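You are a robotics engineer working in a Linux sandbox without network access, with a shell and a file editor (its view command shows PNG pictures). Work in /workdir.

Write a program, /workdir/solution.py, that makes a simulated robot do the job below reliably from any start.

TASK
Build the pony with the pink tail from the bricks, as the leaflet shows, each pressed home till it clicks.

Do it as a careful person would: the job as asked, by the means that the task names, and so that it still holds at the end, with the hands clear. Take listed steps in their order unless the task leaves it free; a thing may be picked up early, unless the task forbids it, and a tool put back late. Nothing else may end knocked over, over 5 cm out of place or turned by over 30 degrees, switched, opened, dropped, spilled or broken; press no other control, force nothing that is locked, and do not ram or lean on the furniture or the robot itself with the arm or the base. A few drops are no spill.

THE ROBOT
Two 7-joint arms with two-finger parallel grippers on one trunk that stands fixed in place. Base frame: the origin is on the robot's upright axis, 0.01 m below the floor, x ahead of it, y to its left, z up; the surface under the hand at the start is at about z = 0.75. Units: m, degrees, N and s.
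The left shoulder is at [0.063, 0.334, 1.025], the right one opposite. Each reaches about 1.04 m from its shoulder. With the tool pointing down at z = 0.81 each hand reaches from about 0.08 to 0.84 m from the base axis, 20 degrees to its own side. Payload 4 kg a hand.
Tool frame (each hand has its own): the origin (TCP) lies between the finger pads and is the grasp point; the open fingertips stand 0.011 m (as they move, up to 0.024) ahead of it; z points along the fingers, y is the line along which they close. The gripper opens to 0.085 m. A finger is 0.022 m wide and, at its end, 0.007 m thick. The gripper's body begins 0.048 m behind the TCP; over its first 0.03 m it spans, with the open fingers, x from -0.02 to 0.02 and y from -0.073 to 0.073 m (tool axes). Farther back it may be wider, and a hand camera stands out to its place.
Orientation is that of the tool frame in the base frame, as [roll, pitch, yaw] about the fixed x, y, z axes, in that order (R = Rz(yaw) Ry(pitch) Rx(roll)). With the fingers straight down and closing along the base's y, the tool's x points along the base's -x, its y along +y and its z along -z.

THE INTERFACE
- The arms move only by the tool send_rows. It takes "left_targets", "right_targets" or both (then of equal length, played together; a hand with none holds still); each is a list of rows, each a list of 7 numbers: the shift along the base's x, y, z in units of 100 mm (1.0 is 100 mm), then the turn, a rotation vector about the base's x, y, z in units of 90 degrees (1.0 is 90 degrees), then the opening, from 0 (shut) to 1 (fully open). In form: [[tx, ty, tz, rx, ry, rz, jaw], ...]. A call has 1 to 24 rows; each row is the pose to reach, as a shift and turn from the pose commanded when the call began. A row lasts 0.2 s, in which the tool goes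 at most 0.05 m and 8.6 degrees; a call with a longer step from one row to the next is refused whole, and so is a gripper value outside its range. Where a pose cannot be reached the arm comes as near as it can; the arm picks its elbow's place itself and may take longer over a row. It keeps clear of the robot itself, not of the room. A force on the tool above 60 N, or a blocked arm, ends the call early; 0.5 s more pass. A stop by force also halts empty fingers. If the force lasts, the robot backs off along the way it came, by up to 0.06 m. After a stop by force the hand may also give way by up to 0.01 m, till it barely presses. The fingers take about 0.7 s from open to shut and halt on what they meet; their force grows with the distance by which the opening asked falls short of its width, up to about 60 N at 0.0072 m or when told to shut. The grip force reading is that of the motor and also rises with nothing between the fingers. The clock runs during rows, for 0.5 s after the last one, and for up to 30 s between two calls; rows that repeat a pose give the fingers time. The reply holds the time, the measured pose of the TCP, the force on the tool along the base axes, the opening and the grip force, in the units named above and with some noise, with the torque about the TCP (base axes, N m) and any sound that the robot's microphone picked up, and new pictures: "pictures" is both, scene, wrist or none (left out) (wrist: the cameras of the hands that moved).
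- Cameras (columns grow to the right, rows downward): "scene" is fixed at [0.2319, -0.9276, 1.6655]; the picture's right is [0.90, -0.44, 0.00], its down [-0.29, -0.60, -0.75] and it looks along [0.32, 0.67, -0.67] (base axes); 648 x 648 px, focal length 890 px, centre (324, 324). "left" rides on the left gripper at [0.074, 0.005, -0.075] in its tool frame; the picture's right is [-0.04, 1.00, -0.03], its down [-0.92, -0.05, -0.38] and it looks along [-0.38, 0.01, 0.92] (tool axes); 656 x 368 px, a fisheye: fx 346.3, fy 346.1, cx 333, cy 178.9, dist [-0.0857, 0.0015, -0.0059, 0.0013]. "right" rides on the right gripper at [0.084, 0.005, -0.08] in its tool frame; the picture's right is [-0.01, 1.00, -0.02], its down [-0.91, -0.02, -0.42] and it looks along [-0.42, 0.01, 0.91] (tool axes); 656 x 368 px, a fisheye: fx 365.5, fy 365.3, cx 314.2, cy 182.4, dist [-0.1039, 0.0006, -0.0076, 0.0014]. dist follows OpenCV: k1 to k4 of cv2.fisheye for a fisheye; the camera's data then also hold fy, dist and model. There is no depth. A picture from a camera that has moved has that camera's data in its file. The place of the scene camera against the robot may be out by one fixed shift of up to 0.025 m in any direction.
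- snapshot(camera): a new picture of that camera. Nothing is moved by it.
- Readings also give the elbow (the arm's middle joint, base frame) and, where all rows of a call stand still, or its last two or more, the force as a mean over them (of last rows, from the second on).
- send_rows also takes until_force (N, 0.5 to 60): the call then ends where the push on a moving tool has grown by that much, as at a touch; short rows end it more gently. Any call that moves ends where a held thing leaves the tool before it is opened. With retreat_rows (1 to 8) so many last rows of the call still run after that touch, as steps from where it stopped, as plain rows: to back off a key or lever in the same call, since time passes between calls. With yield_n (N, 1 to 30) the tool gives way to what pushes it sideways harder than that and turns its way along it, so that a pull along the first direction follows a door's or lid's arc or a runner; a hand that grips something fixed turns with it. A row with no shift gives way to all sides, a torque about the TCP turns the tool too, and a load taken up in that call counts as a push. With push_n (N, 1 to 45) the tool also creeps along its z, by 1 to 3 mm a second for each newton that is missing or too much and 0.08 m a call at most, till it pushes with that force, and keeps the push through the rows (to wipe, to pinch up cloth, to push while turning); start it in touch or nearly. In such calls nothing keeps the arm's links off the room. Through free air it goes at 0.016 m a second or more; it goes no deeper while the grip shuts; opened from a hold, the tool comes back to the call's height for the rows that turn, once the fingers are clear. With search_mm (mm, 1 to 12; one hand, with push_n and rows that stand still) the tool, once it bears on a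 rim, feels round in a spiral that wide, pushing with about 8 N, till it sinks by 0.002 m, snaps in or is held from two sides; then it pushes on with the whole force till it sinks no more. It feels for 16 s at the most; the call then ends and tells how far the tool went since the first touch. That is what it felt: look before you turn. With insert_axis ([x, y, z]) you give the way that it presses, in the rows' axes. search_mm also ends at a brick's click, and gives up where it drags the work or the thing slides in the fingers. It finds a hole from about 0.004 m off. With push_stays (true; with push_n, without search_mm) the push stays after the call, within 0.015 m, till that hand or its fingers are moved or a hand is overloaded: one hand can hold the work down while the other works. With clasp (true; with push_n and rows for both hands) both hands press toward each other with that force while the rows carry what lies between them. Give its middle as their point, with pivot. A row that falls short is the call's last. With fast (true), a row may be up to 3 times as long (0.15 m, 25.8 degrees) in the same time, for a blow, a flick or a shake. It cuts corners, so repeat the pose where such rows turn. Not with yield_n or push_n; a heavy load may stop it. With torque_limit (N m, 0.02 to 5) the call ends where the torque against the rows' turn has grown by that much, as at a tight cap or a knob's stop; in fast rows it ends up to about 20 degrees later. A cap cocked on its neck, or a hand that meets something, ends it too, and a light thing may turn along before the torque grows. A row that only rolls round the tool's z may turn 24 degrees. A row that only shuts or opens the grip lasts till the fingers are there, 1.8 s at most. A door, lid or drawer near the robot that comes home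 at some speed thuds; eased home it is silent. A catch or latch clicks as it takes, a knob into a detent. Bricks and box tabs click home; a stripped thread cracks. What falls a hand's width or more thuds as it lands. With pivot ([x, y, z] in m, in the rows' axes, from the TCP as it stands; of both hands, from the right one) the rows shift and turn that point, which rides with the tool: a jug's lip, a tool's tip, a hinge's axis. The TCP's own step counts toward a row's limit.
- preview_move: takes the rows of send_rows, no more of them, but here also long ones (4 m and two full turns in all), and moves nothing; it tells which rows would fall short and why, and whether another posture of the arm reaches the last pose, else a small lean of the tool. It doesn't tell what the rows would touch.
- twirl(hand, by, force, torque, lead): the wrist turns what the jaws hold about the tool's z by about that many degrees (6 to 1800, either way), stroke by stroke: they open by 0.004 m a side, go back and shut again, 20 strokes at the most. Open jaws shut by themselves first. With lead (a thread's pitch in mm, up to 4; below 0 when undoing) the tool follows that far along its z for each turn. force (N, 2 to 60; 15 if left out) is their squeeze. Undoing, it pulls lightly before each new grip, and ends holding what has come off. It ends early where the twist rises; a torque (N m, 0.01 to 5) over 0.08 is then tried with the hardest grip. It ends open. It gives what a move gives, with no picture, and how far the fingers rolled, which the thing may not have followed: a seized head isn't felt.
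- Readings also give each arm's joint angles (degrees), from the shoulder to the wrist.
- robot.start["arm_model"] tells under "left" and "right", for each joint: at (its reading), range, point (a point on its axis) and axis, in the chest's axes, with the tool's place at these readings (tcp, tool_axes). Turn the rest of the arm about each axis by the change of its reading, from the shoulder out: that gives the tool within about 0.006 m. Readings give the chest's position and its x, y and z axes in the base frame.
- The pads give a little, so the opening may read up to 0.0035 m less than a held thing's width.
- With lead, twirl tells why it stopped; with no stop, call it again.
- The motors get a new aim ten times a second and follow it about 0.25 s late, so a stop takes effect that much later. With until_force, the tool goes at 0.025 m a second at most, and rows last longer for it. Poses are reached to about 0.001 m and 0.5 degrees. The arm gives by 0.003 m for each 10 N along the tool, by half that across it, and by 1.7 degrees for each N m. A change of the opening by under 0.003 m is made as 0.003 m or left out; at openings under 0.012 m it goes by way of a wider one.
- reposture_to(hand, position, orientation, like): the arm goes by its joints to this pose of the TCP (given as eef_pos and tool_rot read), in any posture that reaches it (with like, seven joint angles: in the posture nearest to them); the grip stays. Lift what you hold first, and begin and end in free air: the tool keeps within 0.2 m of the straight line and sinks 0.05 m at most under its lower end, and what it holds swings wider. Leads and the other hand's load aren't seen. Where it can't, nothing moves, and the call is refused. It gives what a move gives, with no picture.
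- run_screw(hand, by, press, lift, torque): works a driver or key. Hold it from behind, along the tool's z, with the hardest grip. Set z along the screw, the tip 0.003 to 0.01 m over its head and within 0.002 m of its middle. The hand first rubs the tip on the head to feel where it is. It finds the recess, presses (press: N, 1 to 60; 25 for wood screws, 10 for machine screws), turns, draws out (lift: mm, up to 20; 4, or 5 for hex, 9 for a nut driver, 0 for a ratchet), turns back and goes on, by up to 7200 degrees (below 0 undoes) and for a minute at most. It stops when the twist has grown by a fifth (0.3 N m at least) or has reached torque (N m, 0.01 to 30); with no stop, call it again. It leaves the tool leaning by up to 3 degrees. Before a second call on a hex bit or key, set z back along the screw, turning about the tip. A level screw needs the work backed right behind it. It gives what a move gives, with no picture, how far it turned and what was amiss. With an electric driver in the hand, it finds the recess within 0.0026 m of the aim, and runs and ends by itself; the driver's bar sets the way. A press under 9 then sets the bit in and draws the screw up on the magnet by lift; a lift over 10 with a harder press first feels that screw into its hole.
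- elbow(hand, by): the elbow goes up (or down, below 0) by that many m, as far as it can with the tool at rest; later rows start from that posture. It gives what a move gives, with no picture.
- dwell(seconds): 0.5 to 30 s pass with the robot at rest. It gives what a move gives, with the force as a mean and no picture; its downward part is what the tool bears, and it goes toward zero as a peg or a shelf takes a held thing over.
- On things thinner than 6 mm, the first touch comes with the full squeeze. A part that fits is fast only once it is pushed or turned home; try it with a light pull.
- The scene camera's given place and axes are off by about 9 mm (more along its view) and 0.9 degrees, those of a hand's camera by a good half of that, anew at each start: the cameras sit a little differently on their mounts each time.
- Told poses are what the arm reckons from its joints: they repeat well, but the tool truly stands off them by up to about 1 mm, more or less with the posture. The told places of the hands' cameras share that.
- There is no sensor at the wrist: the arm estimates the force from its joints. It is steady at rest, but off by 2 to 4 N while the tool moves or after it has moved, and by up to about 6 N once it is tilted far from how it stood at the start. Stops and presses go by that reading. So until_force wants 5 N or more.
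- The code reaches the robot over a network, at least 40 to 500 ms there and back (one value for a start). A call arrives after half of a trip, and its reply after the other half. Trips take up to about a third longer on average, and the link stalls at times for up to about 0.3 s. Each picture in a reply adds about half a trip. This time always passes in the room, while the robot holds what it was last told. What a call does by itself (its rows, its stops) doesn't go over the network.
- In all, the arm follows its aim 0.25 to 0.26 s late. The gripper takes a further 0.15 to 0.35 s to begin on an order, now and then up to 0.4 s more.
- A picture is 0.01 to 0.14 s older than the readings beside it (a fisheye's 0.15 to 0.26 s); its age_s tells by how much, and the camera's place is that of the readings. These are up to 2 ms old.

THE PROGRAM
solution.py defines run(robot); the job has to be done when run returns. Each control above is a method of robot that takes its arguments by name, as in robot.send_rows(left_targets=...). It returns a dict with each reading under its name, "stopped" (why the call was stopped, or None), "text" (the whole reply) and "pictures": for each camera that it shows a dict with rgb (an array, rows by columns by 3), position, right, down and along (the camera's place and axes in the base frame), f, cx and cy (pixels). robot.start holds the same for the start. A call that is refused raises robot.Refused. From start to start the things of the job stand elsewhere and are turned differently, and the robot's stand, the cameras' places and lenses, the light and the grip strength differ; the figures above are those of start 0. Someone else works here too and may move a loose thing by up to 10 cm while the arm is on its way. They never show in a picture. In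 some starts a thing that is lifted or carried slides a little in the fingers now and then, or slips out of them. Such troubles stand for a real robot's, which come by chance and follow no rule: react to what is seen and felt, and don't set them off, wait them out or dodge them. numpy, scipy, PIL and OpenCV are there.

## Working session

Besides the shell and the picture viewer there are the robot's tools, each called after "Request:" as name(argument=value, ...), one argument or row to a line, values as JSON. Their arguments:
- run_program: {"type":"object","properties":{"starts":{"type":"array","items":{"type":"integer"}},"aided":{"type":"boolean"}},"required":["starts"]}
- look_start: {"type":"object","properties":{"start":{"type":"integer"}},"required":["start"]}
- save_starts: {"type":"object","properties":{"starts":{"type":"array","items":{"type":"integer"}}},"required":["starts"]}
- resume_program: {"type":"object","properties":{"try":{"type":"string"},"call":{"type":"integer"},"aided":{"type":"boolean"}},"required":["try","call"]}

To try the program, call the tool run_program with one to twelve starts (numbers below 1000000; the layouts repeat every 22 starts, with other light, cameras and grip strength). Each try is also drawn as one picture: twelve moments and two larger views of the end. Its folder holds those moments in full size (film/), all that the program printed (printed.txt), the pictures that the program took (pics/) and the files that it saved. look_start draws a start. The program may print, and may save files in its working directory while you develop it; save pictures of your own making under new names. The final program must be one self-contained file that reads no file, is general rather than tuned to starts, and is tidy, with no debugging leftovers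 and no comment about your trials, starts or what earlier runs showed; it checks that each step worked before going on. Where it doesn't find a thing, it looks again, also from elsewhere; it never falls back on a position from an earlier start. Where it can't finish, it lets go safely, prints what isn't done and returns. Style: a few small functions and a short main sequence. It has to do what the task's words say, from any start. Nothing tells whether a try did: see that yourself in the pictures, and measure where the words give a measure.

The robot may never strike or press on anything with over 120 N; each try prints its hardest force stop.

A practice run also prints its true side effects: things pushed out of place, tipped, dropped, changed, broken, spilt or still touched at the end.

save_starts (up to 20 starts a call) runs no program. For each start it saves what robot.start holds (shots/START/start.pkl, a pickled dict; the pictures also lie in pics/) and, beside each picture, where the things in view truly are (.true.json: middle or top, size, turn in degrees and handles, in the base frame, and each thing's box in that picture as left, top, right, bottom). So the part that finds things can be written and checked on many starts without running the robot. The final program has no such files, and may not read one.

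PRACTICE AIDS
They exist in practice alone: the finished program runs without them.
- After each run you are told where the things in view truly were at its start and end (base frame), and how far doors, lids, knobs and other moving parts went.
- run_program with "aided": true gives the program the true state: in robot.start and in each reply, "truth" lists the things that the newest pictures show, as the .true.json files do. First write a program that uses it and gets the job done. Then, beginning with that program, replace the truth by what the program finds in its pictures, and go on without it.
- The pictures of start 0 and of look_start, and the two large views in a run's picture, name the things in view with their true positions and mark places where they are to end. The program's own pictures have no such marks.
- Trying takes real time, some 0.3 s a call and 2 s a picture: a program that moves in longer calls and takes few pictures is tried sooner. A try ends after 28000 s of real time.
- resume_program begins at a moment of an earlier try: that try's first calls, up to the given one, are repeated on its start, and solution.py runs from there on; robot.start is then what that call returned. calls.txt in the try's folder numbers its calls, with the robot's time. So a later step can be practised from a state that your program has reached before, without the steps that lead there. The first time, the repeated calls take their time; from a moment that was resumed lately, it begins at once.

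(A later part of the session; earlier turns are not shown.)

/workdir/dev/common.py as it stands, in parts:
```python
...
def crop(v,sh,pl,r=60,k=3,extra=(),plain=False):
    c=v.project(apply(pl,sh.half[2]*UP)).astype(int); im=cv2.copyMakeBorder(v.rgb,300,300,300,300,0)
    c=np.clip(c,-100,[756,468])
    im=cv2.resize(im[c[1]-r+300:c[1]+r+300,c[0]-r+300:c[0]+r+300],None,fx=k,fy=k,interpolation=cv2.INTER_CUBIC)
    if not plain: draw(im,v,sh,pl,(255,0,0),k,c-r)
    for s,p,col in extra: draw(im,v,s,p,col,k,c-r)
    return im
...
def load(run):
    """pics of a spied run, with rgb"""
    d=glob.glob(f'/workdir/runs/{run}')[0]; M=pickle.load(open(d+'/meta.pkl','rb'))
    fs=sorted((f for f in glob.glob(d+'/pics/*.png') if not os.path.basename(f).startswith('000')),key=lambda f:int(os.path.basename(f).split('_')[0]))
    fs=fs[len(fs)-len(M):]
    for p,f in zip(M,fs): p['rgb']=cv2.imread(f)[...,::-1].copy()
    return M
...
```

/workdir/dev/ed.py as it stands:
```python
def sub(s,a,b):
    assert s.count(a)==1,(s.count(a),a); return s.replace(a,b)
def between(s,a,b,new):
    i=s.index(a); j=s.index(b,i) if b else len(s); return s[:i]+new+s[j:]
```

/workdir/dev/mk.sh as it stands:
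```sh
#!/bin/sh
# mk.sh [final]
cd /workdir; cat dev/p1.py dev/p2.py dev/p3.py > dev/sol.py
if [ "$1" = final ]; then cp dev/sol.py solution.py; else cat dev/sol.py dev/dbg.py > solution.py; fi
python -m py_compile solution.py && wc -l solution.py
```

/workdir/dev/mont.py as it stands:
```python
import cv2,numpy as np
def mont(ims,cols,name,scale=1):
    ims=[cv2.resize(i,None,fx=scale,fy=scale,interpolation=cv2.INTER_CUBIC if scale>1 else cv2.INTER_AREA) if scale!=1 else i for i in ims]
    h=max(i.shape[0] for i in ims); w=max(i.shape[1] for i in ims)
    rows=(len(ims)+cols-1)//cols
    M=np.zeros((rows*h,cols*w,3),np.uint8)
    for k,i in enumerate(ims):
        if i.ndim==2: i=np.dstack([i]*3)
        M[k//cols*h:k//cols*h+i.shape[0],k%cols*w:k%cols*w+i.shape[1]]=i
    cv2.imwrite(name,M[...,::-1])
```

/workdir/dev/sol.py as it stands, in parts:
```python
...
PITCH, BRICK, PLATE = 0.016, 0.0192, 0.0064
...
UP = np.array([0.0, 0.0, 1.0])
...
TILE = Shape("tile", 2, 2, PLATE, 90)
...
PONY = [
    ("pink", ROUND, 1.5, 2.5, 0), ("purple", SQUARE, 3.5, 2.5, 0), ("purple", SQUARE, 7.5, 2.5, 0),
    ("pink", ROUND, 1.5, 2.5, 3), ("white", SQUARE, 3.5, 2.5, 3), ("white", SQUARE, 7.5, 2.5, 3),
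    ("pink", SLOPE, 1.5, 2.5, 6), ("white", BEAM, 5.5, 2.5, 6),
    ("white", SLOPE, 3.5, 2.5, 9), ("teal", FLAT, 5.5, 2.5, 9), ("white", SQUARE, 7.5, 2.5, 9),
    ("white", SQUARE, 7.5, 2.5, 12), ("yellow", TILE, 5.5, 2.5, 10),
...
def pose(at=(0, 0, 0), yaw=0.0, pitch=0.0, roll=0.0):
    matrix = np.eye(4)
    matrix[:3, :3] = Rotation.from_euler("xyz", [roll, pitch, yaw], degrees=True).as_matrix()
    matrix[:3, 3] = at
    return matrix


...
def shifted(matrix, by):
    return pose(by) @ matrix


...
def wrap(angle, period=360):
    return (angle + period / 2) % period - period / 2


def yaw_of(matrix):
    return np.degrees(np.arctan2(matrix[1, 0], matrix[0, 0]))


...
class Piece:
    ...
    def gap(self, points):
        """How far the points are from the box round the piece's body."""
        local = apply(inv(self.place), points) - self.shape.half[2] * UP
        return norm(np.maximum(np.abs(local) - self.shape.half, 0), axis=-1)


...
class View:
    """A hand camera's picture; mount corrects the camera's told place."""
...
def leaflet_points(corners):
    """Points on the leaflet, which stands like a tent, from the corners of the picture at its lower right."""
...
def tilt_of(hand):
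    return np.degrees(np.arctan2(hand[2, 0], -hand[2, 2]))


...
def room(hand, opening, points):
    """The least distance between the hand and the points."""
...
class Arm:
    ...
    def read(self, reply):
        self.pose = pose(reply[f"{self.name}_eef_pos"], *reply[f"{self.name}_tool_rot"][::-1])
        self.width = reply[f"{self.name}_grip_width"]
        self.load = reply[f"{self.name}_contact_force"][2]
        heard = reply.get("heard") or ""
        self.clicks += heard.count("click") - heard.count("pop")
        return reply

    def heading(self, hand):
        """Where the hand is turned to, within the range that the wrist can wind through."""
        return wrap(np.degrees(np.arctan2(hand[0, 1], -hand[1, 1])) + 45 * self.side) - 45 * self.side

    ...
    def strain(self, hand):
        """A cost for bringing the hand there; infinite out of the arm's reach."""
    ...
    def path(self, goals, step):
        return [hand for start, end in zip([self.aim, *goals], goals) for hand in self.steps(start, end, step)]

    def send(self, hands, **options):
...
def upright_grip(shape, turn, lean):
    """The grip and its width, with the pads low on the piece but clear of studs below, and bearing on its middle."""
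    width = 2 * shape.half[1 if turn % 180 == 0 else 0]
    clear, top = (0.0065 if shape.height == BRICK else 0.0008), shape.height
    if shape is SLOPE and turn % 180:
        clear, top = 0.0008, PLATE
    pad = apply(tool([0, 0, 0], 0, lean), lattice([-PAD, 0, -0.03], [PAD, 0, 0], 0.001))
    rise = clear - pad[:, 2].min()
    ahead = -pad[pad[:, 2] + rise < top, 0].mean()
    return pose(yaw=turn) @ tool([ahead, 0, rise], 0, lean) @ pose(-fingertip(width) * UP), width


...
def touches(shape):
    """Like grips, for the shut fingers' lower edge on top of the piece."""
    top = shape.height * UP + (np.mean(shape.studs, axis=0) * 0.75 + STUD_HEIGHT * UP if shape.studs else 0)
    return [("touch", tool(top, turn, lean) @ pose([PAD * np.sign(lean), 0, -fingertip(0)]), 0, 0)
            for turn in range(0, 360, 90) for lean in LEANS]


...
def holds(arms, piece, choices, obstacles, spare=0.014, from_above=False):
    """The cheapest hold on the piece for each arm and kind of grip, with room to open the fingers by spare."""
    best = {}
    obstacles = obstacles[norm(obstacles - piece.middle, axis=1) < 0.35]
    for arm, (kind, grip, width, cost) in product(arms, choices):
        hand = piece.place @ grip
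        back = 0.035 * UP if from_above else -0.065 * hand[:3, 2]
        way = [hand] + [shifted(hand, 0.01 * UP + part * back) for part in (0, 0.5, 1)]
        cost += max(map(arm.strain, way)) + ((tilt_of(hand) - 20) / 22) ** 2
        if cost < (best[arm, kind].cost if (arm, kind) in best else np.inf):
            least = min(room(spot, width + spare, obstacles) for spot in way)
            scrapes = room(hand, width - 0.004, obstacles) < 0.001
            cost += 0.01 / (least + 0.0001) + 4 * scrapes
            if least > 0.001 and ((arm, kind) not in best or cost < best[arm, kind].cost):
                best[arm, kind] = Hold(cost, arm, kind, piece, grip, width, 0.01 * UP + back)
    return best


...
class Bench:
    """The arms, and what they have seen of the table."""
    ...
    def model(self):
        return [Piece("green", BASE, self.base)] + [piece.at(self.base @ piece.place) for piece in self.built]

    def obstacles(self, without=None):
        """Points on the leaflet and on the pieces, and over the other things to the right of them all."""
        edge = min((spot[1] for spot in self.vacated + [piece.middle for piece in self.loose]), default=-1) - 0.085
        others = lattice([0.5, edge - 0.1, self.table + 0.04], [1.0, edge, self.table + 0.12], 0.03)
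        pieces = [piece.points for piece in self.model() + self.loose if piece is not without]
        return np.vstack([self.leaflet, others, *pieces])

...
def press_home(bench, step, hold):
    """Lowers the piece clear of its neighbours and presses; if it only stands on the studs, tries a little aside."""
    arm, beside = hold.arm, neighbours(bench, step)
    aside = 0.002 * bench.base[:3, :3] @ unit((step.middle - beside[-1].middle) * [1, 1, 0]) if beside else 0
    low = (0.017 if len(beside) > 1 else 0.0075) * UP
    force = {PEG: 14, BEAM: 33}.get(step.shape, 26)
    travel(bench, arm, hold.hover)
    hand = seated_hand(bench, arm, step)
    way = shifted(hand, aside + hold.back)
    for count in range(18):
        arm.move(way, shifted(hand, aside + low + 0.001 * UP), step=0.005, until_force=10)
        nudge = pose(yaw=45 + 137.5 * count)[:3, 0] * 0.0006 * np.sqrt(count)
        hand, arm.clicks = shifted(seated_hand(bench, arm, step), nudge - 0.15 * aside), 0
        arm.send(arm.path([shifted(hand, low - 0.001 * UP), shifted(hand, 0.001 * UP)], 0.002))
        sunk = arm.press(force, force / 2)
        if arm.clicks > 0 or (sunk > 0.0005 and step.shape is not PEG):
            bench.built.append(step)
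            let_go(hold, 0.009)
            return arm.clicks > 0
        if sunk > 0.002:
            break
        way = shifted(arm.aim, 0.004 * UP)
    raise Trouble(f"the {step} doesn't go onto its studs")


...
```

```bash
cd /workdir && cat > dev/t1.py <<'E'
from common import *
import re
ims=[]
for run in ('016_start6','020_start23','020_start16','020_start24','020_start26','024_start38','020_start25','016_start3'):
    log=open(f'runs/{run}/log.txt').read(); part=log.split('PLAN 12')[1].split('PLAN 13')[0]; ns=[int(n) for n in re.findall(r'#(\d+)',part)]
    M=[p for p in load(run) if ns[0]<=p['n']<=ns[-1] and len(p.get('fits',[]))==2]
    print(run, part.split('->')[1][:30])
    for p in M:
        t=[t for t in p['truth'] if 'tile' in t['name']][0]; f=p['fits']; rel=inv(f[1][1])@f[0][1]
        print('  ',p['n'],'tilt',t['tilt'],'rel',np.round(rel[:3,3]*1000-[16,0,70.4],1),round(wrap(yaw_of(rel),90),1))
    B=M[-1]['fits'][1][1]; h=M[-1]['hand']; held=inv(M[-1]['tcp'])@M[-1]['fits'][0][1]
    for n,name,kw,r in pickle.load(open(f'runs/{run}/calls.pkl','rb'))[1]:
        if M[1]['n']<=n<=M[1]['n']+3:
            P=pose(r[h+'_eef_pos'],*r[h+'_tool_rot'][::-1])@held
            print('     ',n,np.round((inv(B)@P)[:3,3]*1000-[16,0,70.4],1),'F',np.round(np.array(r[h+'_contact_force'])@B[:3,:3]),'M',np.round(np.array(r[h+'_moment'])@B[:3,:3],2))
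    p=M[1]; ims.append(crop(View(p,p['mount']),TILE,p['fits'][0][1],r=90,k=2,plain=True))
mont(ims,4,'/workdir/m.png')
E
python dev/t1.py
```

```text
016_start6  left az-62 tilt34 reach0.642 
   318 tilt 0 rel [-0.6 -0.9 44.7] -0.2
   320 tilt 0 rel [-2.3 -0.2 17.8] -0.2
   324 tilt 3 rel [-4.4 -0.4 17.8] -0.0
      320 [-5.  -0.8 17.9] F [2. 0. 1.] M [-0.14  0.36 -0.01]
      321 [-0.2  0.1 11.2] F [-1.  0. 14.] M [-0.34  0.35 -0.13]
      322 [-0.2  0.1 11.1] F [2. 1. 4.] M [-0.24  0.19 -0.15]
      323 [-4.4  0.2 18.3] F [2. 1. 0.] M [-0.18  0.17 -0.37]
020_start23  left az-95 tilt26 reach0.665 
   321 tilt 0 rel [ 0.5 -0.1 44.5] -0.1
   323 tilt 0 rel [-3.2  0.  17.3] -0.2
   328 tilt 20 rel [-0.9 -0.4 18. ] -0.0
      323 [-2.6  0.3 17.1] F [-1. -0. -0.] M [ 0.01 -0.3   0.18]
      324 [1.1 0.6 7.6] F [-1. -3.  9.] M [0.17 0.02 0.25]
      325 [1.1 0.7 7.6] F [-0. -1. 14.] M [0.08 0.03 0.12]
      326 [1.1 0.7 7.6] F [-0.  0.  1.] M [0.23 0.06 0.29]
020_start16  right az82 tilt34 reach0.651 
   351 tilt 0 rel [-0.9  0.5 45. ] -0.3
   353 tilt 0 rel [-2.4 -0.9 18.4] 0.2
   357 tilt 0 rel [-1.9  0.6 17.6] -0.3
      353 [-2.8 -0.5 18.4] F [-1. -0.  1.] M [ 0.25 -0.26  0.18]
      354 [-0.7  1.1  9.9] F [-1. -2. 13.] M [ 0.07 -0.31  0.03]
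      355 [-0.7  1.   9.9] F [-0. -1.  4.] M [ 0.18 -0.23  0.07]
      356 [-2.1  0.5 17.9] F [ 1.  1. -2.] M [0.19 0.18 0.05]
020_start24  left az-89 tilt26 reach0.670 
   314 tilt 1 rel [-0.1 -0.9 44.9] 0.2
   316 tilt 0 rel [-3.4 -0.1 16.7] 0.3
      316 [-3.4 -0.1 16.7] F [ 1.  1. -1.] M [-0.01 -0.18  0.04]
      317 [ 0.6  0.5 10.2] F [-1. -1. 10.] M [-0.14  0.01 -0.06]
      318 [-0.4  0.8  5.4] F [1. 0. 9.] M [0.07 0.16 0.06]
      319 [-0.4  0.8  5.4] F [ 1. -1. 14.] M [0.01 0.2  0.03]
020_start26  left az-85 tilt26 reach0.670 
   319 tilt 0 rel [-0.6  0.  44. ] 0.6
   321 tilt 0 rel [-2.6 -0.1 17.4] 0.2
      321 [-2.6 -0.1 17.4] F [-0.  0. -1.] M [-0.11 -0.18  0.01]
      322 [0.9 0.5 9.7] F [-1. -3. 10.] M [-0.1  -0.31 -0.01]
      323 [0.9 0.6 5.8] F [-2.  1.  8.] M [-0.29 -0.62 -0.05]
      324 [0.8 0.2 3.7] F [-1.  1. 11.] M [-0.08 -0.75  0.09]
024_start38  right  az81 tilt34 reach0.650
   320 tilt 0 rel [ 1.2  0.5 45.1] -0.3
   322 tilt 0 rel [-2.4 -0.1 17.8] 0.2
      322 [-2.4 -0.1 17.8] F [-0.  1. -5.] M [-0.03  0.42  0.18]
      323 [-0.3  0.1  8.4] F [ 0. -3.  7.] M [ 0.24  0.1  -0.01]
      324 [-0.4  0.1  7.4] F [ 0. -2. 11.] M [0.06 0.04 0.13]
      325 [-0.3 -0.1  5.3] F [ 2. -2. 14.] M [0.02 0.28 0.16]
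020_start25  left az-85 tilt34 reach0.655 
   285 tilt 0 rel [ 0.2  0.4 45. ] 0.4
   287 tilt 0 rel [-2.1  0.2 17.9] -0.1
      287 [-2.1  0.2 17.9] F [2. 1. 0.] M [-0.24  0.59 -0.29]
      288 [0.7 0.7 3.4] F [2. 3. 6.] M [-0.38  0.65 -0.53]
      289 [0.5 0.4 2.8] F [2. 4. 9.] M [-0.32  0.74 -0.56]
      290 [ 0.2 -0.   1.6] F [ 4.  4. 12.] M [-0.33  0.73 -0.49]
016_start3  left az-85 tilt34 reach0.660 
   290 tilt 0 rel [-0.6  0.5 44.7] -0.1
   292 tilt 0 rel [-2.2 -0.1 17.4] -0.2
      292 [-2.2 -0.1 17.4] F [ 1.  3. -2.] M [-0.46 -0.11 -0.23]
      293 [0.6 0.1 2.8] F [2. 3. 3.] M [-0.47  0.11 -0.12]
      294 [0.5 0.  2.4] F [2. 4. 8.] M [-0.46  0.25 -0.16]
      295 [ 0.3 -0.4 -0.6] F [2. 3. 8.] M [-0.32  0.23 -0.09]
```

View /workdir/m.png

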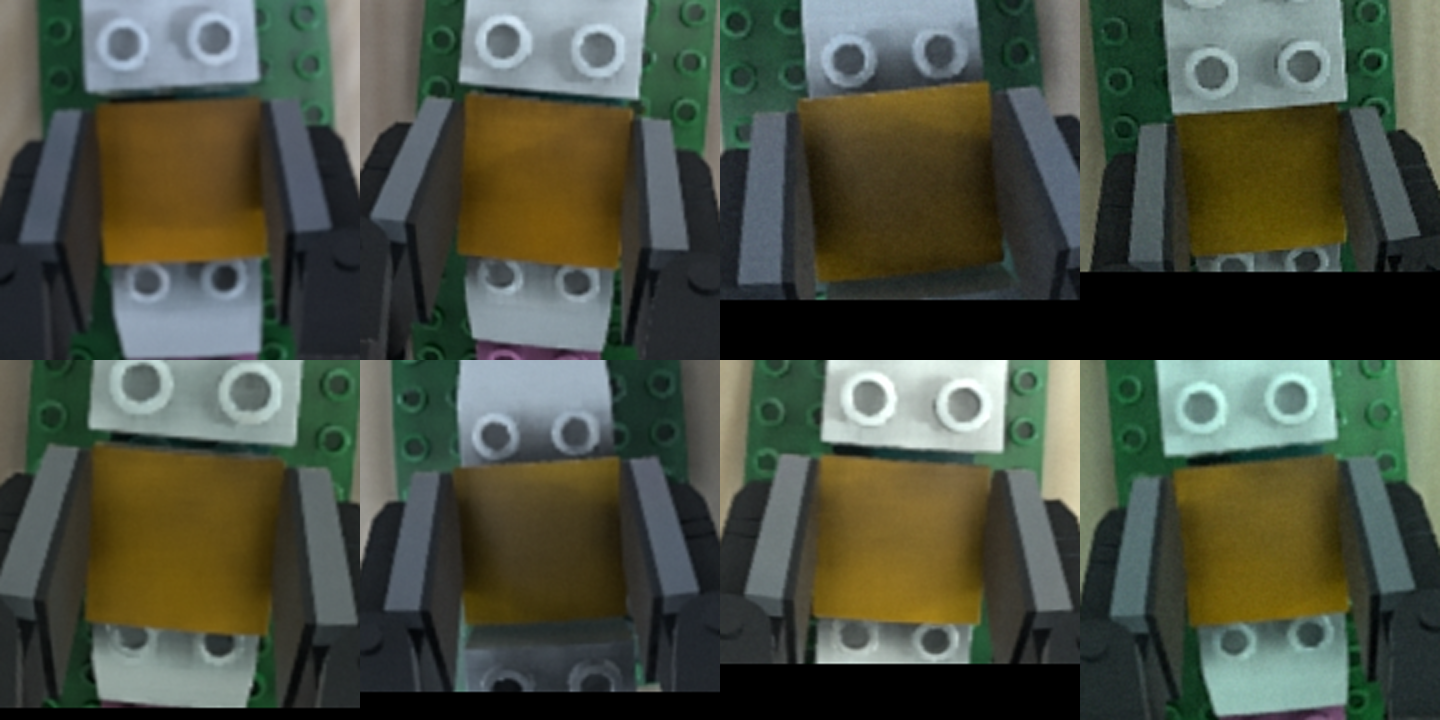

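```bash
cd /workdir && python - <<'E'
import sys; sys.path.insert(0,'dev')
from ed import *
s=open('dev/p2.py').read()
s=sub(s,"4 * scrapes","10 * scrapes")
s=sub(s,"    ahead = -pad[pad[:, 2] + rise < top, 0].mean()\n","    ahead = min(-pad[pad[:, 2] + rise < top, 0].mean(), PITCH - 0.0013 - pad[:, 0].max())\n")
open('dev/p2.py','w').write(s)
s=open('dev/p3.py').read()
s=sub(s,'''    """Lowers the piece clear of its neighbours and presses; if it only stands on the studs, tries a little aside."""''','''    """Lowers the piece clear of its neighbours and presses; if it only stands on the studs, tries a little aside.

    Between two neighbours, it brushes the taller one so as to miss the other's edge. Returns whether it clicked.
    """''')
s=sub(s,"""    low = (0.017 if len(beside) > 1 else 0.0075) * UP
""","""    low, brush = (0.018 * UP, -aside) if len(beside) > 1 else (0.0085 * UP, 0)
""")
s=sub(s,"shifted(hand, aside + low + 0.001 * UP)","shifted(hand, aside + low)")
s=sub(s,"arm.send(arm.path([shifted(hand, low - 0.001 * UP), shifted(hand, 0.001 * UP)], 0.002))",
"arm.send(arm.path([shifted(hand, by) for by in (brush + low - 0.001 * UP, brush + low / 2, 0.001 * UP)], 0.002))")
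open('dev/p3.py','w').write(s)
E
cp dev/sol.py /tmp/sol_old.py; dev/mk.sh; cat > dev/t1.py <<'E'
from common import *
class R: start=pickle.load(open('shots/0/start.pkl','rb'))
L=pickle.load(open('data/layouts.pkl','rb'))
base,P,corners,cols=L[16]; b=Bench(R); b.base=base; b.leaflet=leaflet_points(corners)
b.built=[Piece(c,sh,pose([(col - 4.5) * PITCH, (row - 2.5) * PITCH, (lev + 1) * PLATE])) for c,sh,col,row,lev in PONY[:13]]
q=b.model()[-1]; ob=b.obstacles(); ob=ob[q.gap(ob)>0.005]
for k,g,w,c in touches(TILE):
    h=q.place@g; hv=shifted(h,0.01*UP-0.065*h[:3,2])
    print(round(b.arms[1].heading(h)),round(tilt_of(h)),[(round(a.strain(h),1),round(a.strain(hv),1)) for a in b.arms],round(room(h,0,ob)*1000,1),round(room(h,0,b.leaflet)*1000,1))
E
python dev/t1.py | sed 's/np.float64//g'; cat /tmp/td.txt
```

```text
1442 solution.py
-99 -10 [(inf, inf), ((3.9), (4.8))] 0.0 35.0
-99 0 [(inf, inf), (inf, inf)] 3.2 35.0
-99 10 [(inf, inf), (inf, inf)] 0.0 35.0
-99 18 [(inf, inf), (inf, inf)] 0.0 35.0
-99 26 [(inf, inf), (inf, inf)] 0.0 35.0
-99 34 [(inf, inf), (inf, inf)] 0.4 35.0
-99 42 [(inf, inf), (inf, inf)] 0.8 35.0
-99 50 [(inf, inf), (inf, inf)] 2.3 35.0
-99 58 [(inf, inf), (inf, inf)] 1.4 35.0
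-9 -10 [(inf, inf), (inf, inf)] 0.0 35.0
-9 0 [(inf, inf), ((4.1), inf)] 0.0 35.0
-9 10 [(inf, inf), ((1.0), (1.3))] 0.0 35.0
-9 18 [(inf, (4.1)), ((0.0), (0.0))] 0.0 35.0
-9 26 [((1.3), (0.7)), ((0.0), (0.0))] 0.0 35.0
-9 34 [((0.0), (0.0)), ((0.0), (0.0))] 0.0 35.0
-9 42 [((0.0), (0.0)), ((0.0), (0.0))] 0.0 35.0
-9 50 [((0.0), (0.0)), ((0.0), (0.0))] 0.0 35.0
-9 58 [((0.0), (0.0)), ((0.0), (0.1))] 0.0 35.0
81 -10 [(inf, inf), (inf, inf)] 0.0 35.0
81 0 [(inf, inf), ((4.2), inf)] 3.2 35.0
81 10 [(inf, inf), ((2.4), (3.3))] 0.0 35.0
81 18 [(inf, inf), ((1.3), (1.7))] 0.0 35.0
81 26 [(inf, inf), ((0.6), (0.8))] 0.0 35.0
81 34 [(inf, inf), ((0.4), (0.5))] 0.0 35.0
81 42 [(inf, inf), ((0.4), (0.5))] 0.0 35.0
81 50 [(inf, inf), ((0.5), (0.6))] 0.0 35.0
81 58 [(inf, inf), ((0.5), (0.6))] 0.0 35.0
171 -10 [(inf, inf), (inf, (6.3))] 0.0 35.0
171 0 [(inf, inf), (inf, inf)] 0.0 35.0
171 10 [(inf, inf), (inf, inf)] 0.0 35.0
171 18 [(inf, inf), (inf, inf)] 0.0 35.0
171 26 [(inf, inf), (inf, inf)] 0.0 35.0
171 34 [(inf, inf), (inf, inf)] 0.0 35.0
171 42 [(inf, inf), (inf, inf)] 0.0 32.0
171 50 [(inf, inf), (inf, inf)] 0.0 0.0
171 58 [(inf, inf), (inf, inf)] 0.0 0.0
020_start14 29s n=20 min 0.48 white 2x3 brick [ 0.57 -0.36  0.75] witnesses 3
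020_start11 34s n=20 min 0.59 white 2x3 brick [0.87 0.2  0.75] witnesses 3
020_start16 38s n=19 min 0.57 pink round brick [ 0.54 -0.23  0.74] witnesses 3
020_start17 44s n=19 min 0.63 white 2x3 brick [ 0.53 -0.18  0.75] witnesses 2
020_start20 45s n=20 min 0.60 white 2x2 brick [ 0.57 -0.16  0.76] witnesses 3
020_start21 45s n=20 min 0.59 white 2x2 brick [ 0.54 -0.24  0.75] witnesses 3
020_start22 37s n=20 min 0.52 white slope [ 0.53 -0.29  0.76] witnesses 2
   MISSING red round brick [0.78 0.13 0.76] [0.16, 0.12, 0.06]
   MISSING yellow round brick [ 0.7  -0.31  0.76] [0.02, 0.01, 0.01]
020_start23 42s n=20 min 0.62 pink round brick [ 0.54 -0.16  0.74] witnesses 2
020_start24 54s n=20 min 0.55 white 2x2 brick [ 0.62 -0.42  0.76] witnesses 3
020_start25 39s n=20 min 0.56 white 2x2 brick [ 0.52 -0.4   0.74] witnesses 2
020_start26 34s n=20 min 0.65 pink round brick [ 0.56 -0.23  0.75] witnesses 3
020_start27 36s n=20 min 0.59 white 2x2 brick [ 0.55 -0.18  0.75] witnesses 3
   MISSING blue round brick [0.75 0.28 0.75] [0.13, 0.04, 0.01]
024_start17 41s n=19 min 0.57 pink slope [0.84 0.3  0.75] witnesses 2
024_start28 49s n=19 min 0.51 white 2x2 brick [0.9  0.19 0.75] witnesses 3
   MISSING white 2x2 brick [ 0.74 -0.4   0.75] [0.54, 0.38, 0.28]
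024_start29 46s n=20 min 0.59 white 2x2 brick [ 0.74 -0.38  0.75] witnesses 3
024_start30 38s n=20 min 0.53 pink slope [ 0.85 -0.27  0.75] witnesses 2
024_start32 33s n=20 min 0.48 pink round brick [0.89 0.33 0.76] witnesses 3
024_start31 42s n=20 min 0.53 white 2x3 brick [ 0.55 -0.33  0.75] witnesses 3
024_start34 38s n=19 min 0.55 pink slope [0.86 0.16 0.75] witnesses 2
024_start35 34s n=19 min 0.62 pink round brick [ 0.55 -0.22  0.75] witnesses 3
024_start36 34s n=20 min 0.57 pink round brick [0.85 0.25 0.75] witnesses 3
024_start37 43s n=20 min 0.47 white 2x2 brick [ 0.52 -0.4   0.75] witnesses 2
024_start39 32s n=20 min 0.54 pink slope [0.84 0.31 0.75] witnesses 2
024_start38 47s n=20 min 0.60 white 2x6 brick [ 0.59 -0.01  0.74] witnesses 3
016_start1 36s n=20 min 0.65 pink round brick [ 0.54 -0.16  0.74] witnesses 2
016_start12 43s n=20 min 0.58 pink slope [0.86 0.16 0.76] witnesses 2
016_start13 44s n=20 min 0.54 white 2x3 brick [0.6  0.09 0.75] witnesses 3
016_start3 40s n=20 min 0.60 pink slope [ 0.54 -0.27  0.74] witnesses 2
   MISSING red round brick [ 0.6  -0.34  0.74] [0.08, -0.07, -0.13]
016_start5 45s n=20 min 0.58 pink round brick [0.53 0.14 0.74] witnesses 3
016_start6 45s n=20 min 0.54 white 2x2 brick [0.89 0.19 0.75] witnesses 3
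```

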